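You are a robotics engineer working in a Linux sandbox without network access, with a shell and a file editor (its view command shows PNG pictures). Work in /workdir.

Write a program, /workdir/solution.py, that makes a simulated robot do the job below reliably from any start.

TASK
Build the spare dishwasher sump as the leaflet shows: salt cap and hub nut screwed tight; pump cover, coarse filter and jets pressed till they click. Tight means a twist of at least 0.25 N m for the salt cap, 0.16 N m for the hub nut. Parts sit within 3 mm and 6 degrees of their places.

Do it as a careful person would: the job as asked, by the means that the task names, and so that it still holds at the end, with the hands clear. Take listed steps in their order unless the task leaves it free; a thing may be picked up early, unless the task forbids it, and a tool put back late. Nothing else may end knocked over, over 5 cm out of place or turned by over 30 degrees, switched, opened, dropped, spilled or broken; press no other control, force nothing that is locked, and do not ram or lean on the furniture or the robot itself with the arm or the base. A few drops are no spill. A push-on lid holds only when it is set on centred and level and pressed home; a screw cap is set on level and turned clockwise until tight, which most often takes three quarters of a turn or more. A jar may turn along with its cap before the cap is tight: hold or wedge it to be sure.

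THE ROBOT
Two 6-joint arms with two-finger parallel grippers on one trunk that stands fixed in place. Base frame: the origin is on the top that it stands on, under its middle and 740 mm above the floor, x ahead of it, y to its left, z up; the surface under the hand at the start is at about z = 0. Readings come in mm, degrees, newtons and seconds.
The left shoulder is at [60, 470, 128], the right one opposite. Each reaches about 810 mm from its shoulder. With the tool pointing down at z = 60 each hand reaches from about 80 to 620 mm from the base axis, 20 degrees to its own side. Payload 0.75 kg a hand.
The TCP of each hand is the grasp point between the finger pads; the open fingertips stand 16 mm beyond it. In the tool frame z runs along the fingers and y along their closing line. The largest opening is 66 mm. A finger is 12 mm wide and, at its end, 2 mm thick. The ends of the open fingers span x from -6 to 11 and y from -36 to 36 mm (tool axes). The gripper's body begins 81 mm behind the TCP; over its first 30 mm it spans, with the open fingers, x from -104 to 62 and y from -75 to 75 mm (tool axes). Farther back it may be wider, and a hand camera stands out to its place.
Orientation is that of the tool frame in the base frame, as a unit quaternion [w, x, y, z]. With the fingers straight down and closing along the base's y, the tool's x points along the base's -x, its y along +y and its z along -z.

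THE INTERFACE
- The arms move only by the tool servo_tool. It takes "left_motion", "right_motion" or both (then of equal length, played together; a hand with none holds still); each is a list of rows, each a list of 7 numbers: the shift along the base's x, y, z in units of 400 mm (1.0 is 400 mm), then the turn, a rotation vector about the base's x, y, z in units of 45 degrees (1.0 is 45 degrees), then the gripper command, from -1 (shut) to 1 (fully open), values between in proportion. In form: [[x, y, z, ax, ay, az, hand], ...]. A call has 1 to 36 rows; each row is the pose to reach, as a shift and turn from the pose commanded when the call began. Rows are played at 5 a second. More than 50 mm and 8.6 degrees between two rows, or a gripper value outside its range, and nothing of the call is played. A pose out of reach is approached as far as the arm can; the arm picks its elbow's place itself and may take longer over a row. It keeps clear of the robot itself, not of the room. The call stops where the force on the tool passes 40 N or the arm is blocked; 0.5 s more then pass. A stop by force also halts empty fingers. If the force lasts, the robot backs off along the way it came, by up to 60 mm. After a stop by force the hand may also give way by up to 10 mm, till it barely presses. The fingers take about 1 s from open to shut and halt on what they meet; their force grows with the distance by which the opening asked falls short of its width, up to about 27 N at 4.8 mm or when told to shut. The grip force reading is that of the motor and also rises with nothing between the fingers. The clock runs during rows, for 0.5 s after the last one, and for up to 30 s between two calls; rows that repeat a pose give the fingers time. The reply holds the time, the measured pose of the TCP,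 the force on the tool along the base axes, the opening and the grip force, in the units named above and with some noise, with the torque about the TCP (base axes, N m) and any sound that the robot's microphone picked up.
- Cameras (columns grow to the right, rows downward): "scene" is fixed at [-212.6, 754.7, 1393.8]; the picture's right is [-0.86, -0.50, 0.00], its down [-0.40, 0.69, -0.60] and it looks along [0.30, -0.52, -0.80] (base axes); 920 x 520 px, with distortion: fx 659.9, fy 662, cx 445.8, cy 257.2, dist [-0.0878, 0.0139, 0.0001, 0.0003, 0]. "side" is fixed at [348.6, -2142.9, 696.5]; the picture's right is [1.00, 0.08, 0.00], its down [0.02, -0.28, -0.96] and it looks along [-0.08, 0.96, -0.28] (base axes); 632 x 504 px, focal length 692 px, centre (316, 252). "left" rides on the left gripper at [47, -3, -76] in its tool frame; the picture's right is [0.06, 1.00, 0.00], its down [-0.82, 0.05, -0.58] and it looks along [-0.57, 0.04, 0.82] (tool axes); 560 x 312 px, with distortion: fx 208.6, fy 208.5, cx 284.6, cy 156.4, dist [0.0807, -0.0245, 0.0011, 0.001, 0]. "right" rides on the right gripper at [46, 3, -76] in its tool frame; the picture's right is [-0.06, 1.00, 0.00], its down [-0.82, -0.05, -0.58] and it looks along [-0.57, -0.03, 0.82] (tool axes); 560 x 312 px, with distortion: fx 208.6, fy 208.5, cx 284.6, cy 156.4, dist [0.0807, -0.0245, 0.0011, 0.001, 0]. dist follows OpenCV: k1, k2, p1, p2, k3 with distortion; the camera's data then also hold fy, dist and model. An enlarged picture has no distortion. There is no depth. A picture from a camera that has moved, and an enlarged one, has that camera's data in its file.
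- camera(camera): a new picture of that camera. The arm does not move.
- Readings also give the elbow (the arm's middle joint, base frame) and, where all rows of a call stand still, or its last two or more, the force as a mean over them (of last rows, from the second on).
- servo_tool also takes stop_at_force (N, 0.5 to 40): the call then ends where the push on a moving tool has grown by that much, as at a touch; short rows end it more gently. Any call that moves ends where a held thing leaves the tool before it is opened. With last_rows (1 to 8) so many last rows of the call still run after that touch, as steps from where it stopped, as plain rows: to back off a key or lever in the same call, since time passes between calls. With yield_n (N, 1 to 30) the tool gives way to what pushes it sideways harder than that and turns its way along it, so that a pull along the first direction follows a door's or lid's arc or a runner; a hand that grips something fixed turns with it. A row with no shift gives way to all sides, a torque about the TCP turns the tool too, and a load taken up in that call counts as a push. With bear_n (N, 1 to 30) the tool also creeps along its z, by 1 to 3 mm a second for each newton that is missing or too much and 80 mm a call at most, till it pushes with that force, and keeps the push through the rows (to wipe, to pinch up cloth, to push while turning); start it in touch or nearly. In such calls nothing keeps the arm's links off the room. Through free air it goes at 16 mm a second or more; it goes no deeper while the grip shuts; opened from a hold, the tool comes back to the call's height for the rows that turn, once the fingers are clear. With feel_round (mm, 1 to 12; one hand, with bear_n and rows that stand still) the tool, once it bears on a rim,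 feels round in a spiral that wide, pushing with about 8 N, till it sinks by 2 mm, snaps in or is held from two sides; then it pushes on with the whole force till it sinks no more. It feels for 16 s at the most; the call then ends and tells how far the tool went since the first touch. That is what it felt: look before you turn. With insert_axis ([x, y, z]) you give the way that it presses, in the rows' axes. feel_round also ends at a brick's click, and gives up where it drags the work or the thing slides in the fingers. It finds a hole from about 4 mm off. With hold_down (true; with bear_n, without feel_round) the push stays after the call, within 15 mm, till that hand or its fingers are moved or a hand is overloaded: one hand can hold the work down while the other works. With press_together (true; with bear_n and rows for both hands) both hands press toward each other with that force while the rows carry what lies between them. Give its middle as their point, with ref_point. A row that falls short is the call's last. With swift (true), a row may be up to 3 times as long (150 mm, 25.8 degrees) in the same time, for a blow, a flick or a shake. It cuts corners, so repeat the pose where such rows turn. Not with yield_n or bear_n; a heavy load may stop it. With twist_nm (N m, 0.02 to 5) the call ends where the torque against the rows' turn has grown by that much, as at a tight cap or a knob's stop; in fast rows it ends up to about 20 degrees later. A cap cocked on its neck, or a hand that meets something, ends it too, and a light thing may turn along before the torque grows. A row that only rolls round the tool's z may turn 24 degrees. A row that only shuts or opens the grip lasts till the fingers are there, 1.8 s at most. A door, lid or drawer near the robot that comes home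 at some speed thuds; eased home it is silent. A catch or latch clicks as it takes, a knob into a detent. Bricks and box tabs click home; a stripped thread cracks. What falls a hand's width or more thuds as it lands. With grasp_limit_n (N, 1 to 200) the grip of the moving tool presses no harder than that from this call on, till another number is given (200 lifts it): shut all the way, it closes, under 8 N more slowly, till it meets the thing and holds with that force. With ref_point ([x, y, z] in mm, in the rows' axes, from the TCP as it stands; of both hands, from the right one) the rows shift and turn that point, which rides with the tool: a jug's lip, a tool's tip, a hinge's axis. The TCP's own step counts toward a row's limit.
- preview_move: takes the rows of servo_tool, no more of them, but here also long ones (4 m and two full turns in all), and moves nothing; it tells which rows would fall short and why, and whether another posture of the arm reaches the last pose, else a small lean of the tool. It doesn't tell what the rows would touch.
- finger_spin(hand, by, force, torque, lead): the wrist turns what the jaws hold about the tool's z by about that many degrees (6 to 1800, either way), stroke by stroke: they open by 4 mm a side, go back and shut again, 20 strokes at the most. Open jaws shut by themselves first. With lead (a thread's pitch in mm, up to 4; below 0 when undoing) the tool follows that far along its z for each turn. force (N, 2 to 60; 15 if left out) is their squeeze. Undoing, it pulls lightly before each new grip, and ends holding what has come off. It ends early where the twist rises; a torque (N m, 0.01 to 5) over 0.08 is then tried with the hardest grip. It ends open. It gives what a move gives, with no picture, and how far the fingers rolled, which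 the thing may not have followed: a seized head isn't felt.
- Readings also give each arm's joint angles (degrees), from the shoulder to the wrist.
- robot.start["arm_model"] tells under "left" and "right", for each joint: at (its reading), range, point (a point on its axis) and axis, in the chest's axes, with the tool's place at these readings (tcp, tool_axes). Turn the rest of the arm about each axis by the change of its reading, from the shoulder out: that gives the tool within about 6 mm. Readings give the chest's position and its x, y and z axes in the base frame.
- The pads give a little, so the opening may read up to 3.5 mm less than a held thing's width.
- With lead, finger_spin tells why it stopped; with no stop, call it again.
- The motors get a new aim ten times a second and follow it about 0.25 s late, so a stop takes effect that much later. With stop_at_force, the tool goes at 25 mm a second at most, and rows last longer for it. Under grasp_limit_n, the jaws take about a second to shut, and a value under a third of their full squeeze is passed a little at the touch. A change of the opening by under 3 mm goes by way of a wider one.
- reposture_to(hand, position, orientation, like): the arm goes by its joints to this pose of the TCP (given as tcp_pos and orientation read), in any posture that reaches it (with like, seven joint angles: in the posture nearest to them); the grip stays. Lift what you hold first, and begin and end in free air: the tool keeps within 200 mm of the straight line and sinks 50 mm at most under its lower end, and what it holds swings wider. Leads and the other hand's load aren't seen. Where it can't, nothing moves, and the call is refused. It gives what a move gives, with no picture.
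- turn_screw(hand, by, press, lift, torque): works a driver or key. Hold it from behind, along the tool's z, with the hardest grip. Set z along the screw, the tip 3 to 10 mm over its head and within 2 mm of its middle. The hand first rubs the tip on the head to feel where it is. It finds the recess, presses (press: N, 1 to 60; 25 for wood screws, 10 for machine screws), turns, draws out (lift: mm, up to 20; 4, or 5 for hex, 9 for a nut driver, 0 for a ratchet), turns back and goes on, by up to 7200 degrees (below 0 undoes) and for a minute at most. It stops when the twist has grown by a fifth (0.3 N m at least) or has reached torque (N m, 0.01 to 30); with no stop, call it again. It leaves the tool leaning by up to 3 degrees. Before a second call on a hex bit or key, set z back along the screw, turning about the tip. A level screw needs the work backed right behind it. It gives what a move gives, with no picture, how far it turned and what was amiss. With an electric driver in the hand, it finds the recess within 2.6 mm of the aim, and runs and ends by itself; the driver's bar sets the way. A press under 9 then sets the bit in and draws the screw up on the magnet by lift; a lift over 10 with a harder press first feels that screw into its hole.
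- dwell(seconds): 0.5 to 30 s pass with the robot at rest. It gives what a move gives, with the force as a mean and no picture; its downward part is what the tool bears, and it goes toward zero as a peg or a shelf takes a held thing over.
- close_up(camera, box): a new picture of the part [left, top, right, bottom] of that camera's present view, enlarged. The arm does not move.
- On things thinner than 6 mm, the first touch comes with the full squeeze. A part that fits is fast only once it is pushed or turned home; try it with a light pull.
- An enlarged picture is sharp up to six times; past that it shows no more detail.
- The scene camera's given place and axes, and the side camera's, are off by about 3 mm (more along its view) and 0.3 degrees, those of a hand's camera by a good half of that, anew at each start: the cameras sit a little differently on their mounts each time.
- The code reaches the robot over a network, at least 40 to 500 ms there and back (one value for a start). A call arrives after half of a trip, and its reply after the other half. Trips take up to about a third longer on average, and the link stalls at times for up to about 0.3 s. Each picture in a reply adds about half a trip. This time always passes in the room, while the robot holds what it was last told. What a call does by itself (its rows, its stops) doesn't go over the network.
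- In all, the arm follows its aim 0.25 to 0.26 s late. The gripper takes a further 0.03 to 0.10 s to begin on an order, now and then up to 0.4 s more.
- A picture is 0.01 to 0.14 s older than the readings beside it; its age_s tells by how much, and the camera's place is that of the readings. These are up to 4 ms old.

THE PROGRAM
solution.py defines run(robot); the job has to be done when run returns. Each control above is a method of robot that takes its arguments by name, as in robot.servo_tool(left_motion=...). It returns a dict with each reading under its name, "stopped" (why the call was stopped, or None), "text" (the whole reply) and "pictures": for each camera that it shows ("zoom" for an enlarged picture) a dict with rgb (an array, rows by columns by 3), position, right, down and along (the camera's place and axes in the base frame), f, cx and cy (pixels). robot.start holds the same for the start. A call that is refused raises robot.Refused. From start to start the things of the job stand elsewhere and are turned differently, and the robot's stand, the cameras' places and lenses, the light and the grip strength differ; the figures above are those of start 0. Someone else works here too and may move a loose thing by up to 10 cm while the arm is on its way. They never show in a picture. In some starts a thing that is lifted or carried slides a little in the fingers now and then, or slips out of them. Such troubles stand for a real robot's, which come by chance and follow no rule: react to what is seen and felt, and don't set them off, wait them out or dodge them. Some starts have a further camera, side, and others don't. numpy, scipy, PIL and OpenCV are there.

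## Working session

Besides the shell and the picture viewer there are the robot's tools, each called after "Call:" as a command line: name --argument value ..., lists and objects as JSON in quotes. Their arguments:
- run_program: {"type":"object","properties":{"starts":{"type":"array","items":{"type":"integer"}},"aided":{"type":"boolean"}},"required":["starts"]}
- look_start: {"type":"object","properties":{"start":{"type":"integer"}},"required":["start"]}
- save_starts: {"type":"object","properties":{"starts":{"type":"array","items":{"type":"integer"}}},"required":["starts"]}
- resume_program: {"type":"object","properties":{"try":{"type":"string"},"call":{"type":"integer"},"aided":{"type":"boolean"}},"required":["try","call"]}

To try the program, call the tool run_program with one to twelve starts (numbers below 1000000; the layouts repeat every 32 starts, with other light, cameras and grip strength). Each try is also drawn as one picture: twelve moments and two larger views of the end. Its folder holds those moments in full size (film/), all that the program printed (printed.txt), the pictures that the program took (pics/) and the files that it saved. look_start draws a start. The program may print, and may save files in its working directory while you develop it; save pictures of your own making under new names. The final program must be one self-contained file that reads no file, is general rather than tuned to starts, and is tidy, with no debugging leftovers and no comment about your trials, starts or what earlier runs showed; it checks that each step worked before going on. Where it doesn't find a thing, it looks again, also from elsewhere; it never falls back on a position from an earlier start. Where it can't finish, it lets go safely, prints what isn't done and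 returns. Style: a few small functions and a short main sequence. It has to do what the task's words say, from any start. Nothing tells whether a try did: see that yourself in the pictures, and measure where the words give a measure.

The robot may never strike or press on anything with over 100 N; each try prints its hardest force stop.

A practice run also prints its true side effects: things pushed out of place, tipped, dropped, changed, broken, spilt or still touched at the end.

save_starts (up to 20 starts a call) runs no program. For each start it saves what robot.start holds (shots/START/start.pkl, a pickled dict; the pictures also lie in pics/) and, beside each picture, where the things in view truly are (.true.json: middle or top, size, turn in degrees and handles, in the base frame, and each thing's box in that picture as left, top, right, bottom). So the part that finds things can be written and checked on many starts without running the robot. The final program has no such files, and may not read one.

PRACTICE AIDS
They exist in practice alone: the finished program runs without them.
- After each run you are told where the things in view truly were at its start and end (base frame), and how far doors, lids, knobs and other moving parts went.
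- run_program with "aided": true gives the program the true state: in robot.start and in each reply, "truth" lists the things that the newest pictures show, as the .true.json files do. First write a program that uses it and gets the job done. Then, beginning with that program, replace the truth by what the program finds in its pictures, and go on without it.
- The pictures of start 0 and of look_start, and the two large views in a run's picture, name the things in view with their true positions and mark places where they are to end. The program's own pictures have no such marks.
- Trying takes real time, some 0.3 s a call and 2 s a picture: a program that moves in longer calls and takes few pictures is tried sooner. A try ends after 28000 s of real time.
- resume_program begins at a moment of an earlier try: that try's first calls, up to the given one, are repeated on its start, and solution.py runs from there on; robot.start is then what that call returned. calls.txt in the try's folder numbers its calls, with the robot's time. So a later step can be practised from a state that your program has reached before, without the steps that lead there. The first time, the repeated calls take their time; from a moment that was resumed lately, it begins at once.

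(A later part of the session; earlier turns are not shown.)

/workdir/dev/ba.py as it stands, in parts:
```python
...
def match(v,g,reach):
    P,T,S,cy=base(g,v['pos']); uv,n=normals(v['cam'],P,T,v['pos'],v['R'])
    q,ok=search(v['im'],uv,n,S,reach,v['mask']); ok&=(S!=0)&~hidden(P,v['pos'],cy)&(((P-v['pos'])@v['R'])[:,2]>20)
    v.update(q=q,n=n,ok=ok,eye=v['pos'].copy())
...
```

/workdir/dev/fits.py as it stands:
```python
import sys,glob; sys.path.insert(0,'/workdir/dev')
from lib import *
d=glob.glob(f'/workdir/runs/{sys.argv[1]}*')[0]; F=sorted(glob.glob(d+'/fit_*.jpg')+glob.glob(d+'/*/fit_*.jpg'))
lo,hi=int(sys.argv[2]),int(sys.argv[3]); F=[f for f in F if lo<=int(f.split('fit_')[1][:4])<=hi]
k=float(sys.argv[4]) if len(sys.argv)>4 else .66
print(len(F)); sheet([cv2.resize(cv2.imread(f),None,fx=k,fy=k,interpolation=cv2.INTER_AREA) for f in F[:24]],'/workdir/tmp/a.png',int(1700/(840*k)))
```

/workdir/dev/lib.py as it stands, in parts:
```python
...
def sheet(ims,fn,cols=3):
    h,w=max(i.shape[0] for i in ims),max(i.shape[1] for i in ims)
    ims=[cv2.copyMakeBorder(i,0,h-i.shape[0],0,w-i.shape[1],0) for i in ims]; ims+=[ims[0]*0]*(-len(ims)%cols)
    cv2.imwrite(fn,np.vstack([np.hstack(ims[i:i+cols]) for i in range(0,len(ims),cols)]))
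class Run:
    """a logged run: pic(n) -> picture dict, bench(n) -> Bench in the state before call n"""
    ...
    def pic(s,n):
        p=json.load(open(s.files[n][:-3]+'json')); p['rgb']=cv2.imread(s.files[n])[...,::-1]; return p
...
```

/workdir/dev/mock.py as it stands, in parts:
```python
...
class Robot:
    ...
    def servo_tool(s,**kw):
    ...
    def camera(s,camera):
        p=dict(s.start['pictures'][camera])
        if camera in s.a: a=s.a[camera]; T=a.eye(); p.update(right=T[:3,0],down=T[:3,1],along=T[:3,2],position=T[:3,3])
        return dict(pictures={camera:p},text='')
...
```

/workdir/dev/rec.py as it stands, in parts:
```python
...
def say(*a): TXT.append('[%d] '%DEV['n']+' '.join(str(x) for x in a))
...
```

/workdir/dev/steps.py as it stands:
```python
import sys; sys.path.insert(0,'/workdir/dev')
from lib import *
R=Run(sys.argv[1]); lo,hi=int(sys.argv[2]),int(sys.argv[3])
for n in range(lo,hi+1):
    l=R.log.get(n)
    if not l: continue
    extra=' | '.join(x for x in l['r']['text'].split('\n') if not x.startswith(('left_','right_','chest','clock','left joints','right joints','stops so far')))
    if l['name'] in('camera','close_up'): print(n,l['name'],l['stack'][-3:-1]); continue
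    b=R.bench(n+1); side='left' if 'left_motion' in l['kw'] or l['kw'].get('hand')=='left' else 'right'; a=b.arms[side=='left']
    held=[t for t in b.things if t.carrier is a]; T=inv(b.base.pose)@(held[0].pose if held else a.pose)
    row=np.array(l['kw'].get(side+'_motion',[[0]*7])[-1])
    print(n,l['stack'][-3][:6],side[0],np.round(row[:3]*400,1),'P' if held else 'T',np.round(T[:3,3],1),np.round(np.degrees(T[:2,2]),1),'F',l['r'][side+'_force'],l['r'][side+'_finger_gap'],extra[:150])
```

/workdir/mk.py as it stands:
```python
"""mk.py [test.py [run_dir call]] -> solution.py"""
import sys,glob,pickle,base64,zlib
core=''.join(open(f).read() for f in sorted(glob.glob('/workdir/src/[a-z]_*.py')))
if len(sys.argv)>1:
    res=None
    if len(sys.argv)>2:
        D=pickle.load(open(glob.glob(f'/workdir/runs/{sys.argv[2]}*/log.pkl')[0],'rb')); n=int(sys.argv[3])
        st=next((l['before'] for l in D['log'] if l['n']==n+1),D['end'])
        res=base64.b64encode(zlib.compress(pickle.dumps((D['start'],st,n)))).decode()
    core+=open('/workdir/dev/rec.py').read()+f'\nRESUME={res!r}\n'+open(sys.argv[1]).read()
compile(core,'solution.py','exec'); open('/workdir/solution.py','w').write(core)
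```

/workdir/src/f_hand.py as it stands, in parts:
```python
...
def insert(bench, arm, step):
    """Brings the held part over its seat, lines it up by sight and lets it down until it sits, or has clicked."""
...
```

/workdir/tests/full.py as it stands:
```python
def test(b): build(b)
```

```bash
cd /workdir && python3 dev/fits.py 020_start104 828 891 0.5; python3 dev/steps.py 020_start104 842 870 | cut -c1-150 | grep -v lower; grep "^\[846\] PLAN" -A4 runs/020_start104/say.txt
```

```text
22
843 let_go r [0. 0. 0.] T [  2.2  52.1 124.4] [-0.5 -0.4] F [1.3, 1.1, 1.1] 24.6 
844 lift r [-0.2 -0.3 50. ] T [  2.6  52.3 171.8] [-0.5 -0.7] F [-10.8, -14.4, -6.3] 24.6 
845 camera ['confirm', 'shoot']
846 close_up ['confirm', 'shoot']
847 pick r [0. 0. 0.] T [  2.3  52.5 173.3] [-0.5 -0.7] F [-4.6, -7.1, -2.7] 65.9 
848 travel r [-0.  -0.1 15. ] T [  2.   52.  187.3] [-0.5 -0.6] F [-11.3, -15.1, -6.8] 65.9 
849 travel r [-135.8 -290.9    0.3] T [-107.1 -248.4  192.9] [-0.2  0.3] F [5.8, 5.2, 1.4] 65.9 
850 travel r [   0.7   -3.  -117.1] T [-107.6 -252.5   78.6] [0.1 0.4] F [0.3, -0.2, 4.8] 65.9 
851 close_up ['sight', 'shoot']
852 pick r [0. 0. 0.] T [-107.2 -253.8   77.8] [0.3 0.2] F [1.5, -0.8, 4.7] 30.0 
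853 pick r [  1.    3.4 -30.9] T [-106.5 -249.6   48.2] [0.3 0.1] F [0.4, 0.0, 5.9] 30.0 
854 close_up ['sight', 'shoot']
864 close_up ['sight', 'shoot']
865 grip_p r [0. 0. 0.] P [-109.2 -252.4    0. ] [-0. -0.] F [-1.8, -1.4, 0.9] 14.4 
866 lift r [-0.3  0.1 35.1] P [-113.7 -254.8   28.9] [0.7 0.7] F [1.1, 0.7, -7.7] 14.4 
867 travel r [ -1.   -0.2 138.9] P [-110.  -251.5  168.8] [0.5 0.5] F [0.3, 0.9, -5.8] 14.4 
868 travel r [133.  311.1  -0.5] P [ -2.9  74.5 164.9] [-1.3 -0.7] F [-11.4, -16.4, -6.7] 14.4 
869 travel r [  5.9  11.4 -27.2] P [  2.2  86.5 137.1] [-0.3  0.3] F [-12.2, -17.4, -6.3] 14.4 
870 camera ['look_at_seat', 'shoot']
[846] PLAN blue jet 14.7 right 0
[851] look43 blue jet [ 0.18  1.19 -0.37  0.    0.    0.  ] 0.84 1.0
[854] look36 blue jet [-0.2   0.19 -0.26  0.    0.    0.  ] 0.84 1.0
[864] look33 blue jet [-0.31 -0.13 -0.1   0.    0.    0.  ] 0.78 1.0
[870] spray [ 1.05 -0.06 92.25 -0.12  0.   -0.25] 0.66
```

View /workdir/tmp/a.png

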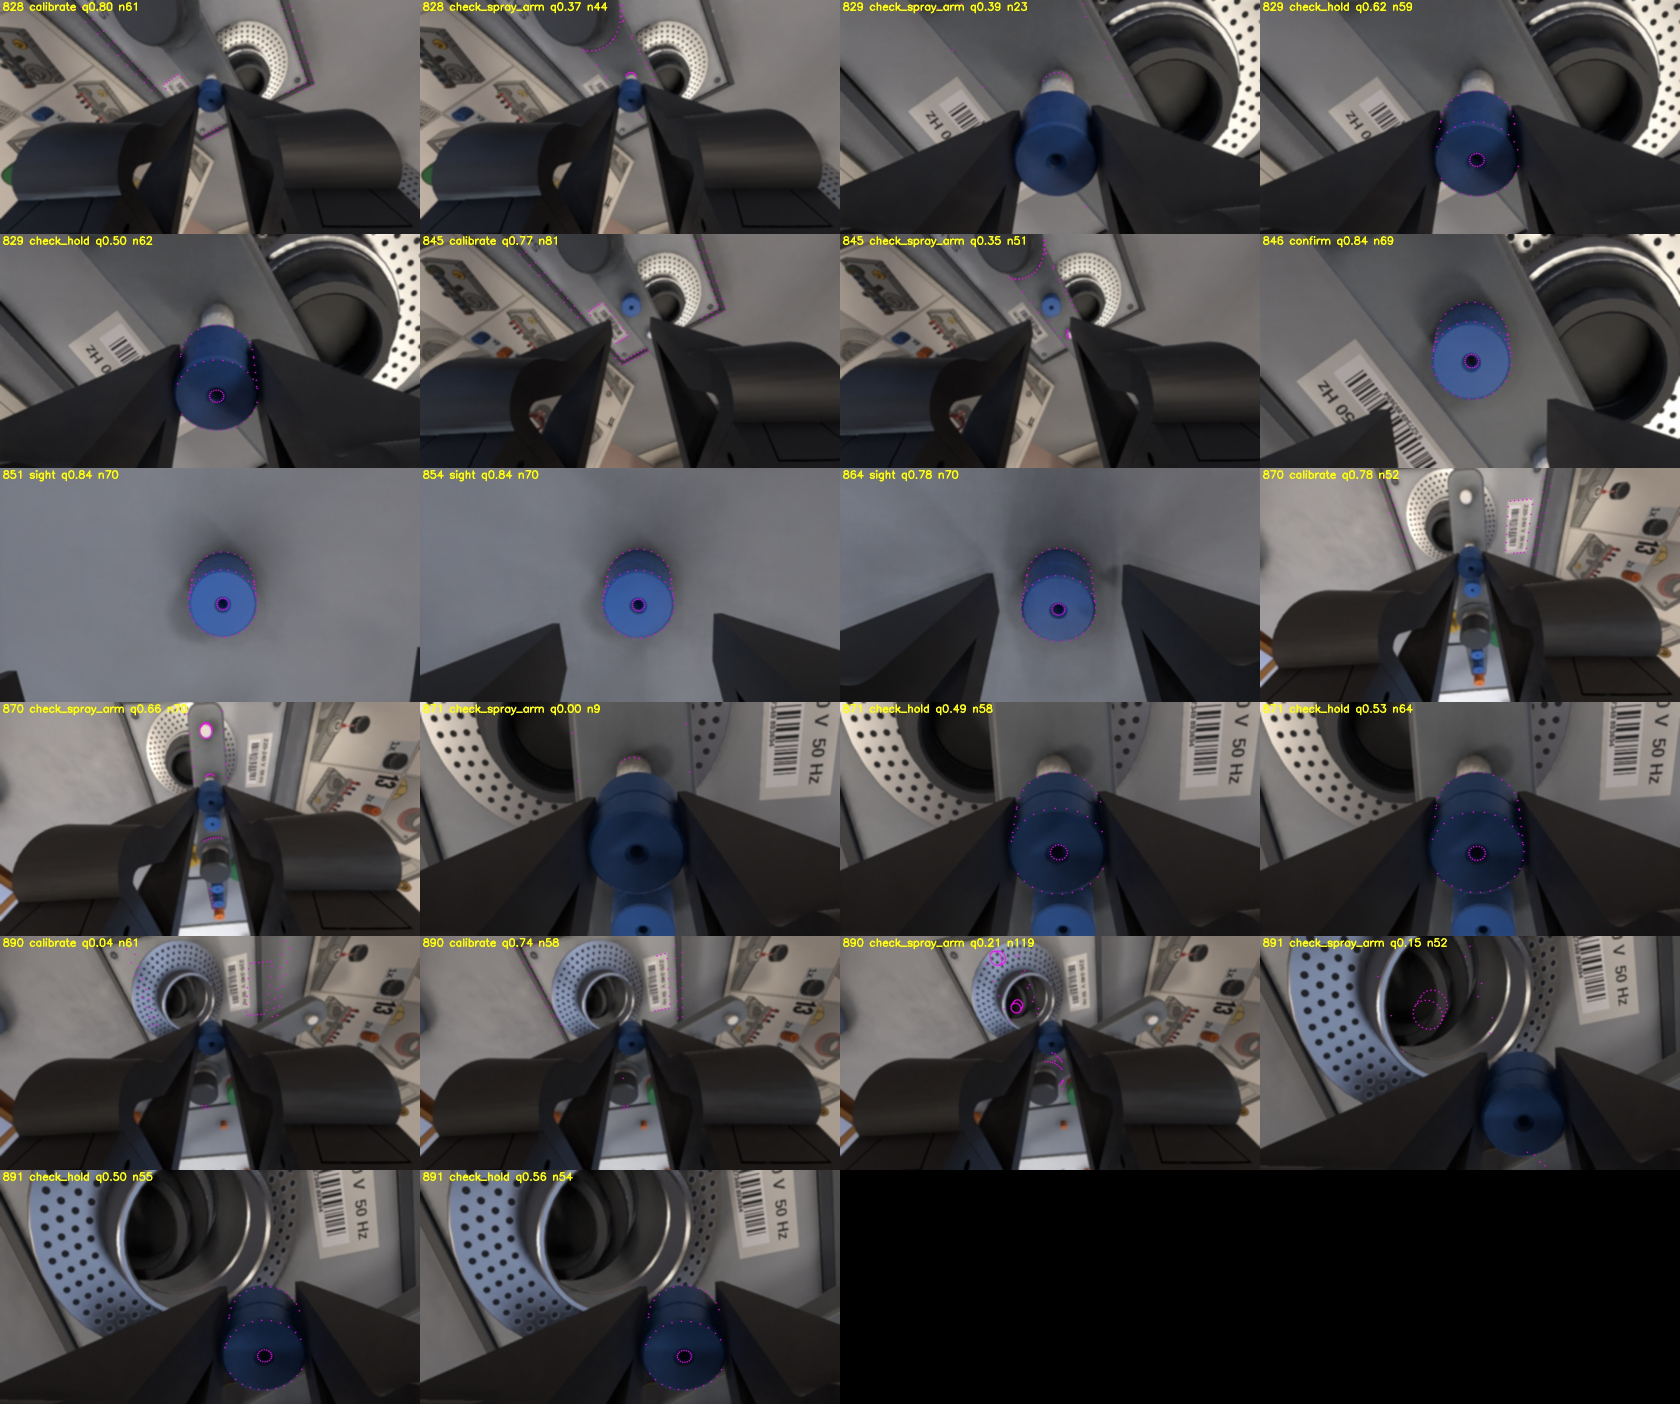

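```bash
cd /workdir && sed -n '/PLAN spray/,$p' runs/020_start92/say.txt | head -8 | cut -c1-170; n=$(grep -m1 "held thing" runs/020_start92/say.txt | sed 's/\[\([0-9]*\)\].*/\1/'); python3 dev/steps.py 020_start92 $((n-3)) $((n+12)) | cut -c1-200; cat > tmp/p.py <<E
import sys; sys.path.insert(0,'/workdir/dev')
from lib import *
R=Run('020_start92'); ns=[k for k in sorted(R.files) if k>$n][:6]; print(ns)
sheet([cv2.resize(R.pic(k)['rgb'][...,::-1].copy(),(560,312)) for k in ns],'/workdir/tmp/a.png',3)
E
python3 tmp/p.py
```

```text
[448] PLAN spray arm 0.6 right 0
[453] look43 spray arm [-0.87 -0.58 -1.    0.    0.   -0.12] 0.71 1.0
[456] look36 spray arm [-0.06  0.49 -1.3   0.    0.   -0.22] 0.67 1.0
[469] look33 spray arm [ 0.11 -0.29 -0.9   0.    0.    0.05] 0.65 1.0
[472] STOPPED stopped in row 6 (right hand): the held thing left the tool; the commanded pose is now the measured one
[472] TROUBLE the right hand was stopped on its way to [ 162. -136.  188.]
[533] TROUBLE the spray arm was not found
[589] TROUBLE the spray arm was not found
469 close_up ['sight', 'shoot']
470 grip_p r [0. 0. 0.] P [-186.5  -35.1    0. ] [ 0. -0.] F [-0.8, -1.4, 5.9] 43.2 
471 lift r [ 0.6  0.1 35. ] P [-188.7  -41.3   24.6] [0.5 1.6] F [-0.9, -0.5, -6.9] 43.2 
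472 travel r [  1.2   0.6 144.4] T [-186.   -35.3  185.7] [-0.8 -1.6] F [1.2, 1.4, 0.1] 0.0 heard: thud | stopped in row 6 (right hand): the held thing left the tool; the commanded pose is now the mea
473 recove r [0. 0. 0.] T [-186.   -35.4  185.7] [-0.8 -1.6] F [0.8, 1.4, 0.2] 55.7 
474 lift r [-0.   0.3 45. ] T [-185.6  -34.3  225.5] [-1.  -2.1] F [-1.0, -3.7, -5.5] 55.7 
475 travel r [-0.2  0.4 44.5] T [-185.5  -35.6  274.7] [-0.7 -1.7] F [-3.2, -8.4, -6.1] 55.7 
476 travel r [ 128.  -297.    -3.2] T [ -66.8 -326.3  270.9] [-1.   0.3] F [-5.7, -0.7, -5.6] 55.7 
477 close_up ['fetch', 'find']
478 travel r [-143.3  338.5   -1.4] T [-198.5    4.8  266.9] [1.4 1.3] F [-1.7, -10.3, -6.9] 55.7 
479 travel r [ -3.4   3.1 -17.1] T [-201.3    9.7  255.8] [0.7 2.3] F [-0.3, 1.4, 4.8] 55.7 
480 close_up ['find', 'shoot']
481 travel r [   4.7 -142.7    0.5] T [-203.5 -128.3  254.7] [-0.1 -0.3] F [2.0, 9.1, 3.3] 55.7 
482 travel r [ 2.2 -3.5 -4.7] T [-202.2 -133.9  250.3] [-0.1 -0.3] F [2.1, 7.1, 5.1] 55.7 
483 close_up ['find', 'shoot']
484 travel r [111.6  95.2   0.4] T [-87.1 -45.2 245. ] [5.8 9.9] F [-4.5, -7.4, -3.7] 55.7 
[477, 480, 483, 485, 488, 493]
```

View /workdir/tmp/a.png

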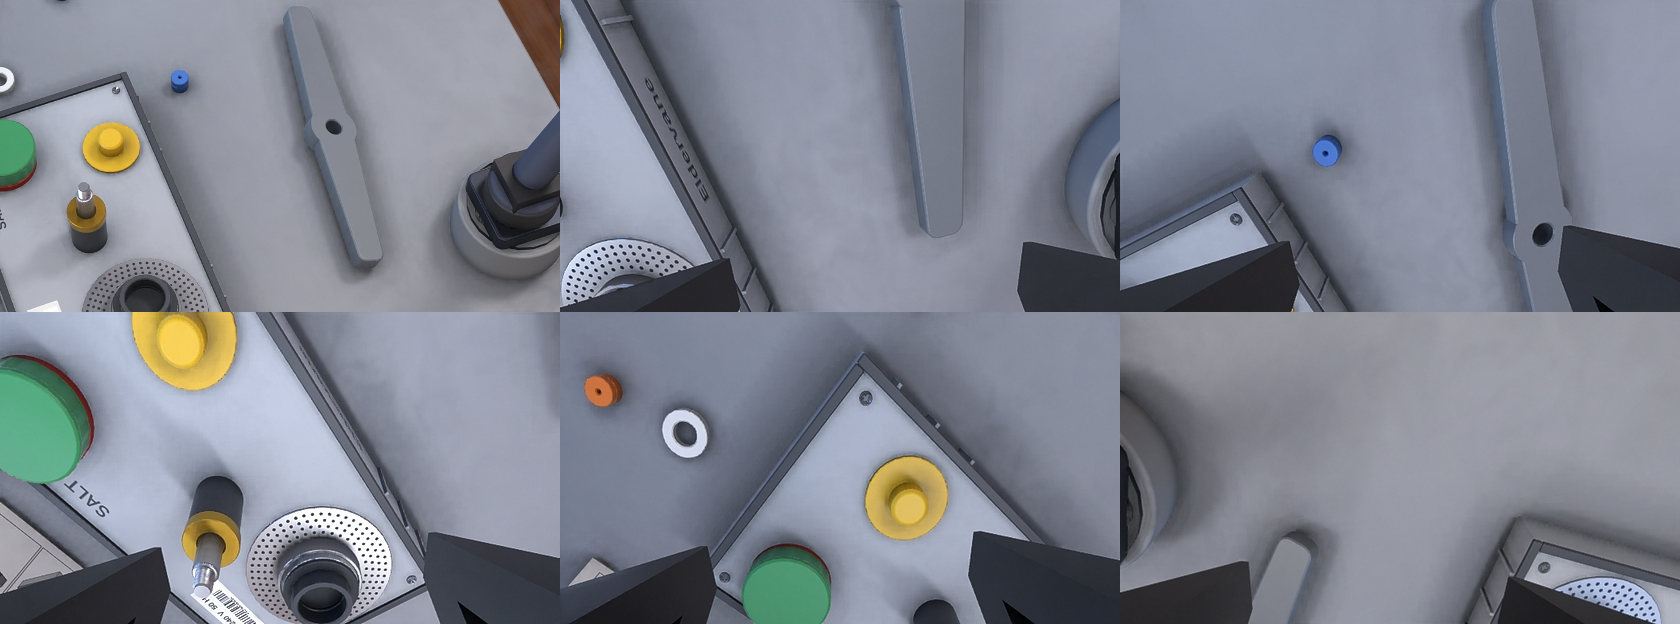

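```bash
cd /workdir && cp -r src tmp/src_ctx6b && sed -n '868,874p' runs/020_start104/calls.txt | cut -c1-120; python3 - <<'E'
import pickle
D=pickle.load(open('/workdir/runs/020_start104/log.pkl','rb')); L={l['n']:l for l in D['log']}
rows=[L[n]['kw'] for n in range(872,888)]
print([ (n,L[n]['r'].get('clock')) for n in (869,872,879,880,881)])
open('/workdir/solution.py','w').write('''ROWS=%r
def run(robot):
    for k,kw in enumerate(ROWS):
        r=robot.servo_tool(**kw)
        p=robot.camera(camera="right")
        T={t["name"]:t for t in p.get("truth",[])}
        print(872+k,r["clock"],r["right_tcp_pos"],r["right_force"],r.get("heard"),[(n[:5],T[n]["centre"],T[n]["yaw"]) for n in ("sump base","flat sieve","spray arm") if n in T])
'''%rows)
E
```

```text
868 1438.7 s servo_tool
869 1439.7 s servo_tool
870 1439.8 s camera
871 1440.9 s close_up
872 1442.5 s servo_tool
873 1443.4 s servo_tool
874 1444.4 s servo_tool
[(869, 1439.7), (872, 1442.5), (879, 1449.4), (880, 1450.4), (881, 1451.4)]
```

Call:
resume_program --try "020_start104" --call 871 --aided true

```text
start 104: the program ran to its end; ended at 1460 s after 32 calls; force stops 0; side effects: du jet0 is still touched; picture: runs/021_start104/film.png
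truly, at the start (base frame, mm): sump base middle [363.0, -95.0, 66.0], turned -93.0 degrees; pump impeller middle [224.0, -280.0, 14.0], turned -102.0 degrees; fine filter middle [234.0, 160.0, 25.0], turned -89.0 degrees; flat sieve middle [362.0, 170.0, 8.0], turned -103.0 degrees; salt seal middle [433.0, -319.0, 4.0], turned -80.0 degrees; thrust ring middle [310.0, -283.0, 5.0], turned -93.0 degrees; spray arm middle [194.0, -88.0, 12.0], turned -75.0 degrees; hub washer middle [358.0, -301.0, 4.0], turned -88.0 degrees; pump cover middle [161.0, -366.0, 14.0], turned -78.0 degrees; coarse filter middle [91.0, 90.0, 32.0], turned -100.0 degrees; salt cap middle [523.0, -386.0, 10.0], turned -75.0 degrees; hub nut middle [457.0, 139.0, 10.0], turned -95.0 degrees; blue jet middle [228.0, -341.0, 8.0], turned -74.0 degrees; blue jet middle [231.0, -395.0, 8.0], turned -110.0 degrees; blue jet middle [296.0, -336.0, 8.0], turned -75.0 degrees; blue jet middle [284.0, -391.0, 8.0], turned -87.0 degrees
truly, at the end (base frame, mm): sump base middle [356.0, -100.0, 66.0], turned -95.0 degrees; pump impeller middle [306.0, -171.0, 24.0], turned -62.0 degrees; fine filter middle [345.0, -13.0, 35.0], turned 41.0 degrees; flat sieve middle [346.0, -13.0, 48.0], turned -3.0 degrees; salt seal middle [393.0, -199.0, 44.0], turned -71.0 degrees; thrust ring middle [358.0, -100.0, 87.0], turned 37.0 degrees; spray arm middle [358.0, -100.0, 103.0], turned -95.0 degrees; hub washer middle [358.0, -100.0, 113.0], turned 14.0 degrees; pump cover middle [306.0, -171.0, 47.0], turned -38.0 degrees; coarse filter middle [345.0, -13.0, 46.0], turned -45.0 degrees; salt cap middle [394.0, -198.0, 58.0], turned -56.0 degrees; hub nut middle [358.0, -100.0, 128.0], turned -120.0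 degrees; blue jet middle [365.0, -15.0, 146.0], turned 151.0 degrees; blue jet middle [353.0, -150.0, 115.0], turned -71.0 degrees; blue jet middle [362.0, -50.0, 115.0], turned -50.0 degrees; blue jet middle [350.0, -184.0, 115.0], turned -48.0 degrees
874 1444.1 [366.0, -19.5, 136.5] [6.9, 12.5, 1.8] None [('sump ', [356.0, -100.0, 66.0], -95.0), ('flat ', [346.0, -14.0, 48.0], -3.0), ('spray', [358.0, -100.0, 103.0], -96.0)]
875 1445.3 [367.0, -19.8, 136.0] [-2.9, -2.8, -3.9] None [('sump ', [356.0, -100.0, 66.0], -95.0), ('flat ', [346.0, -14.0, 48.0], -3.0), ('spray', [358.0, -100.0, 103.0], -96.0)]
876 1446.4 [366.8, -20.1, 135.5] [8.2, 12.8, 2.9] None [('sump ', [356.0, -100.0, 66.0], -95.0), ('flat ', [346.0, -14.0, 48.0], -3.0), ('spray', [358.0, -100.0, 103.0], -96.0)]
877 1447.5 [367.5, -20.7, 137.3] [-8.1, -11.8, -4.7] None [('sump ', [356.0, -100.0, 66.0], -95.0), ('flat ', [346.0, -14.0, 48.0], -3.0), ('spray', [358.0, -100.0, 103.0], -96.0)]
878 1448.6 [368.1, -20.2, 136.3] [5.4, 6.0, 3.9] None [('sump ', [356.0, -100.0, 66.0], -95.0), ('flat ', [346.0, -14.0, 48.0], -3.0), ('spray', [358.0, -100.0, 103.0], -96.0)]
879 1449.7 [366.1, -20.0, 133.8] [-9.4, -14.0, -4.8] None [('sump ', [356.0, -100.0, 66.0], -95.0), ('flat ', [346.0, -13.0, 48.0], -3.0), ('spray', [358.0, -100.0, 103.0], -95.0)]
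880 1450.8 [366.3, -19.6, 133.7] [3.6, 4.3, 3.9] None [('sump ', [356.0, -100.0, 66.0], -95.0), ('flat ', [346.0, -13.0, 48.0], -3.0), ('spray', [358.0, -100.0, 103.0], -95.0)]
881 1451.9 [365.9, -19.9, 128.0] [5.5, 8.1, 4.7] None [('sump ', [356.0, -100.0, 66.0], -95.0), ('flat ', [346.0, -13.0, 48.0], -3.0), ('spray', [358.0, -100.0, 103.0], -95.0)]
882 1453.1 [366.2, -20.2, 124.2] [9.7, 13.8, 9.2] snap [('sump ', [356.0, -100.0, 66.0], -95.0), ('flat ', [346.0, -13.0, 48.0], -3.0), ('spray', [358.0, -100.0, 104.0], -95.0)]
883 1454.2 [366.6, -19.9, 123.6] [7.5, 10.3, 9.5] None [('sump ', [356.0, -100.0, 66.0], -95.0), ('flat ', [346.0, -13.0, 48.0], -3.0), ('spray', [358.0, -100.0, 104.0], -95.0)]
884 1455.3 [367.1, -20.0, 123.3] [7.1, 9.6, 10.6] None [('sump ', [356.0, -100.0, 66.0], -95.0), ('flat ', [346.0, -13.0, 48.0], -3.0), ('spray', [358.0, -100.0, 104.0], -96.0)]
885 1456.4 [367.7, -20.1, 122.8] [6.9, 8.2, 12.3] None [('sump ', [356.0, -100.0, 66.0], -95.0), ('flat ', [346.0, -13.0, 48.0], -3.0), ('spray', [358.0, -100.0, 104.0], -96.0)]
886 1457.6 [368.1, -20.2, 122.6] [6.8, 9.0, 13.8] None [('sump ', [356.0, -100.0, 66.0], -95.0), ('flat ', [346.0, -13.0, 48.0], -3.0), ('spray', [358.0, -100.0, 104.0], -96.0)]
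887 1459.5 [365.9, -20.8, 159.9] [-10.8, -16.8, -5.3] pop [('sump ', [356.0, -100.0, 66.0], -95.0), ('flat ', [346.0, -13.0, 48.0], -3.0), ('spray', [358.0, -100.0, 103.0], -95.0)]
```

```bash
cd /workdir && python3 mk.py tests/full.py; python3 dev/steps.py 020_start104 1227 1231 | cut -c1-260; for k in look43 look36 look33; do echo $k; python3 - <<E
import re,glob,collections,numpy as np
np.set_printoptions(suppress=True,linewidth=200,precision=1)
D=collections.defaultdict(list)
for d in glob.glob('/workdir/runs/020*'):
    for l in open(d+'/say.txt'):
        m=re.match(r'\[\d+\] $k ([a-z ]+?) \[([^\]]*)\] ([-\d.]+) ([-\d.]+)',l)
        if m: D[m[1]].append([*map(float,m[2].split()),float(m[3]),float(m[4])])
for k,v in D.items():
    v=np.array(v); print('  %-14s'%k,len(v),'maxshift %.1f'%np.sort(np.hypot(v[:,0],v[:,1])[v[:,6]>.33])[-1],'q',np.sort(v[:,6])[:3].round(2).tolist(),'col',np.sort(v[:,7])[:3].round(2).tolist())
E
done; python3 dev/desc.py 020 | tail -18
```

```text
1227 lower r [ 0.  0. -3.] T [-157.9  109.    18.7] [1. 1.] F [0.5, 1.1, 11.8] 14.0 
1228 let_go r [-0. -0.  2.] T [-157.8  109.1   18.7] [1. 1.] F [0.0, -0.5, 8.6] 14.0 
1229 let_go r [0. 0. 0.] T [-157.7  109.    16.8] [0.8 0.9] F [-1.5, -1.4, 5.9] 24.1 
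1230 lift r [-0.2 -0.3 50.1] T [-158.7  104.4   49.3] [ 0.3 -0.9] F [1.1, 2.2, -5.9] 24.1 
1231 travel r [ -0.3  -1.6 220.6] T [-158.7  104.4   49.3] [ 0.3 -0.9] F [-0.6, -5.8, -1.6] 24.1 
look43
  pump impeller  13 maxshift 2.4 q [0.84, 0.84, 0.85] col [1.0, 1.0, 1.0]
  pump cover     13 maxshift 3.5 q [-0.0, 0.67, 0.74] col [0.0, 1.0, 1.0]
  fine filter    12 maxshift 1.7 q [0.67, 0.67, 0.68] col [1.0, 1.0, 1.0]
  flat sieve     13 maxshift 2.5 q [0.47, 0.49, 0.52] col [1.0, 1.0, 1.0]
  coarse filter  12 maxshift 3.4 q [0.52, 0.52, 0.54] col [1.0, 1.0, 1.0]
  salt seal      12 maxshift 2.3 q [0.87, 0.88, 0.88] col [1.0, 1.0, 1.0]
  salt cap       12 maxshift 3.9 q [0.46, 0.56, 0.57] col [0.93, 1.0, 1.0]
  thrust ring    13 maxshift 2.1 q [0.69, 0.7, 0.74] col [1.0, 1.0, 1.0]
  spray arm      18 maxshift 1.8 q [0.57, 0.58, 0.59] col [1.0, 1.0, 1.0]
  hub washer     12 maxshift 3.9 q [-0.0, 0.82, 0.89] col [1.0, 1.0, 1.0]
  hub nut        22 maxshift 3.2 q [0.52, 0.57, 0.58] col [1.0, 1.0, 1.0]
  orange jet     21 maxshift 2.8 q [0.86, 0.86, 0.86] col [1.0, 1.0, 1.0]
  blue jet       48 maxshift 4.0 q [0.77, 0.77, 0.78] col [1.0, 1.0, 1.0]
look36
  pump impeller  13 maxshift 0.8 q [0.0, 0.79, 0.83] col [1.0, 1.0, 1.0]
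  pump cover     12 maxshift 0.8 q [0.61, 0.66, 0.67] col [1.0, 1.0, 1.0]
  fine filter    12 maxshift 0.6 q [0.63, 0.64, 0.65] col [1.0, 1.0, 1.0]
  flat sieve     13 maxshift 1.0 q [0.04, 0.45, 0.47] col [1.0, 1.0, 1.0]
  coarse filter  12 maxshift 0.6 q [0.48, 0.49, 0.5] col [1.0, 1.0, 1.0]
  salt seal      12 maxshift 0.7 q [0.83, 0.86, 0.86] col [1.0, 1.0, 1.0]
  salt cap       12 maxshift 0.7 q [0.42, 0.52, 0.52] col [0.86, 0.86, 1.0]
  thrust ring    13 maxshift 0.5 q [-0.0, 0.68, 0.73] col [0.0, 1.0, 1.0]
  spray arm      18 maxshift 1.0 q [0.55, 0.56, 0.57] col [1.0, 1.0, 1.0]
  hub washer     11 maxshift 0.5 q [0.8, 0.85, 0.86] col [1.0, 1.0, 1.0]
  hub nut        22 maxshift 0.5 q [0.47, 0.48, 0.48] col [1.0, 1.0, 1.0]
  orange jet     21 maxshift 0.4 q [0.83, 0.85, 0.85] col [1.0, 1.0, 1.0]
  blue jet       48 maxshift 0.7 q [0.76, 0.78, 0.78] col [1.0, 1.0, 1.0]
look33
  pump impeller  12 maxshift 0.6 q [0.65, 0.68, 0.75] col [0.0, 1.0, 1.0]
  pump cover     12 maxshift 0.6 q [0.62, 0.63, 0.64] col [1.0, 1.0, 1.0]
  fine filter    12 maxshift 0.6 q [0.49, 0.54, 0.55] col [0.89, 0.94, 0.94]
  flat sieve     12 maxshift 0.9 q [0.47, 0.51, 0.54] col [0.96, 0.96, 1.0]
  coarse filter  12 maxshift 0.6 q [0.48, 0.48, 0.51] col [1.0, 1.0, 1.0]
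  salt seal      12 maxshift 0.6 q [0.83, 0.85, 0.85] col [1.0, 1.0, 1.0]
  salt cap       12 maxshift 0.7 q [0.49, 0.51, 0.58] col [0.57, 0.71, 0.79]
  thrust ring    12 maxshift 0.3 q [0.69, 0.7, 0.77] col [1.0, 1.0, 1.0]
  spray arm      18 maxshift 1.1 q [0.54, 0.54, 0.57] col [1.0, 1.0, 1.0]
  hub washer     11 maxshift 0.6 q [0.84, 0.85, 0.87] col [1.0, 1.0, 1.0]
  hub nut        22 maxshift 0.6 q [0.49, 0.5, 0.51] col [0.8, 1.0, 1.0]
  orange jet     21 maxshift 0.4 q [0.72, 0.76, 0.78] col [1.0, 1.0, 1.0]
  blue jet       48 maxshift 0.5 q [0.73, 0.74, 0.75] col [0.38, 1.0, 1.0]
pump impeller  12 err mean 0.75 max 1.4  >1.3: 1 calls 7.0
pump cover     12 err mean 0.50 max 0.8  >1.3: 0 calls 6.9
fine filter    12 err mean 1.18 max 4.1  >1.3: 3 calls 7.3
flat sieve     12 err mean 1.00 max 2.3  >1.3: 2 calls 6.7
coarse filter  12 err mean 0.83 max 1.7  >1.3: 2 calls 5.1
salt seal      12 err mean 0.86 max 2.1  >1.3: 2 calls 7.2
salt cap       12 err mean 0.46 max 1.1  >1.3: 0 calls 7.1
thrust ring    12 err mean 0.70 max 1.3  >1.3: 1 calls 7.5
spray arm      11 err mean 0.60 max 1.6  >1.3: 1 calls 7.2
hub washer     12 err mean 0.59 max 1.5  >1.3: 1 calls 8.2
hub nut        11 err mean 0.87 max 1.3  >1.3: 0 calls 5.7
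orange jet     21 err mean 0.96 max 2.1  >1.3: 5 calls 5.3
blue jet       53 err mean 0.67 max 1.7  >1.3: 4 calls 5.4
dither 0 0 204 mean 0.76  p90 1.33  >1.3: 0.11
```

```bash
cd /workdir && python3 - <<'E'
import pickle,numpy as np
np.set_printoptions(suppress=True,precision=2,linewidth=200)
D=pickle.load(open('/workdir/runs/020_start104/log.pkl','rb')); L={l['n']:l for l in D['log']}
l=L[1231]; print(np.array(l['kw']['right_motion'])*[400,400,400,45,45,45,1]); print(l['r']['text'][-900:]); print(L[1230]['r']['right_tcp_pos'],L[1230]['r']['right_joint angles'])
E
tail -n 25 runs/020_start104/say.txt | grep -E "^\[|Trouble" | cut -c1-200; grep -l "robot's body" runs/0{18,19,20}*/say.txt; python3 - <<'E'
import pickle,glob,collections,re
C=collections.Counter()
for d in sorted(glob.glob('/workdir/runs/0[12][890]_*')):
    try: D=pickle.load(open(d+'/log.pkl','rb'))
    except Exception: continue
    for l in D['log']:
        if l['name']!='servo_tool': continue
        for x in l['r']['text'].split('\n'):
            if not x.startswith(('left_','right_','chest','clock','left joints','right joints','stops so far','heard','the right tool went','the left tool went')):
                C[(re.sub(r'[-\d.]+','#',x)[:150],l['stack'][-3])]+=1
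for k,v in C.most_common(20): print(v,k)
E
```

```text
[[ -0.13  -0.17  31.56  -0.    -0.     0.08  -0.27]
 [ -0.24  -0.36  63.11  -0.    -0.     0.16  -0.27]
 [ -0.32  -0.56  94.64   0.    -0.     0.25  -0.27]
 [ -0.39  -0.78 126.17   0.    -0.     0.34  -0.27]
 [ -0.41  -1.02 157.68  -0.    -0.     0.44  -0.27]
 [ -0.4   -1.29 189.17  -0.    -0.02   0.55  -0.27]
 [ -0.3   -1.62 220.62  -0.01  -0.05   0.69  -0.27]
 [ -0.3   -1.62 220.62  -0.01  -0.05   0.69  -0.27]]
clock: 1884.8
left_tcp_pos: [295.4, 622.7, 255.4]
left_orientation: [-0.015, 0.004, 1.0, 0.006]
left_force: [-0.2, 0.3, -0.7]
left_torque: [0.02, 0.03, -0.01]
left_finger_gap: 40.3
left_gripper_force: 0.1
left_joint angles: [-31.9, -14.0, 0.0, 99.9, -1.5, 95.2, -32.6]
left_elbow: [48.0, 461.7, 435.0]
right_tcp_pos: [181.9, 4.4, 286.4]
right_orientation: [0.001, -0.595, 0.803, 0.004]
right_force: [-0.6, -5.8, -1.6]
right_torque: [0.32, -0.08, -0.04]
right_finger_gap: 24.1
right_gripper_force: 0.1
right_joint angles: [75.5, 41.0, 0.0, 14.2, 0.4, 124.3, 2.5]
right_elbow: [118.8, -238.0, 316.5]
right joints allow a turn about the tool's z of: [170.0, -170.0]
chest position: [-0.0, -0.3, 128.2]
chest axes: [[1.0, 0.0, 0.0], [0.0, 1.0, 0.0], [0.0, 0.0, 1.0]]
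[179.7, -1.5, 50.8] [75.5, 31.3, 0.0, 78.8, 0.3, 71.3, 2.5]
[1209] HARDER blue jet [ -0.37  -0.04 -15.68  -0.2    0.14   0.2 ] -0.9649999999999999
[1209] seated blue jet [ -0.37  -0.04 -15.68  -0.2    0.14   0.2 ] -1.0 
[1209] TROUBLE the blue jet did not go home
[1214] hold blue jet 14.0 [-0.26  0.16  0.58 -0.12  1.58  0.  ] [0.45, 0.46]
[1230] GAVE UP the blue jet could not be fitted
[1231] Traceback (most recent call last):
    raise Trouble(f"the {self.name} hand was stopped on its way to {target[:3, 3].round()}")
<run_path>.Trouble: the right hand was stopped on its way to [175.  -3. 270.]Traceback (most recent call last):
  File "<stdin>", line 6, in <module>
TypeError: tuple indices must be integers or slices, not str
```

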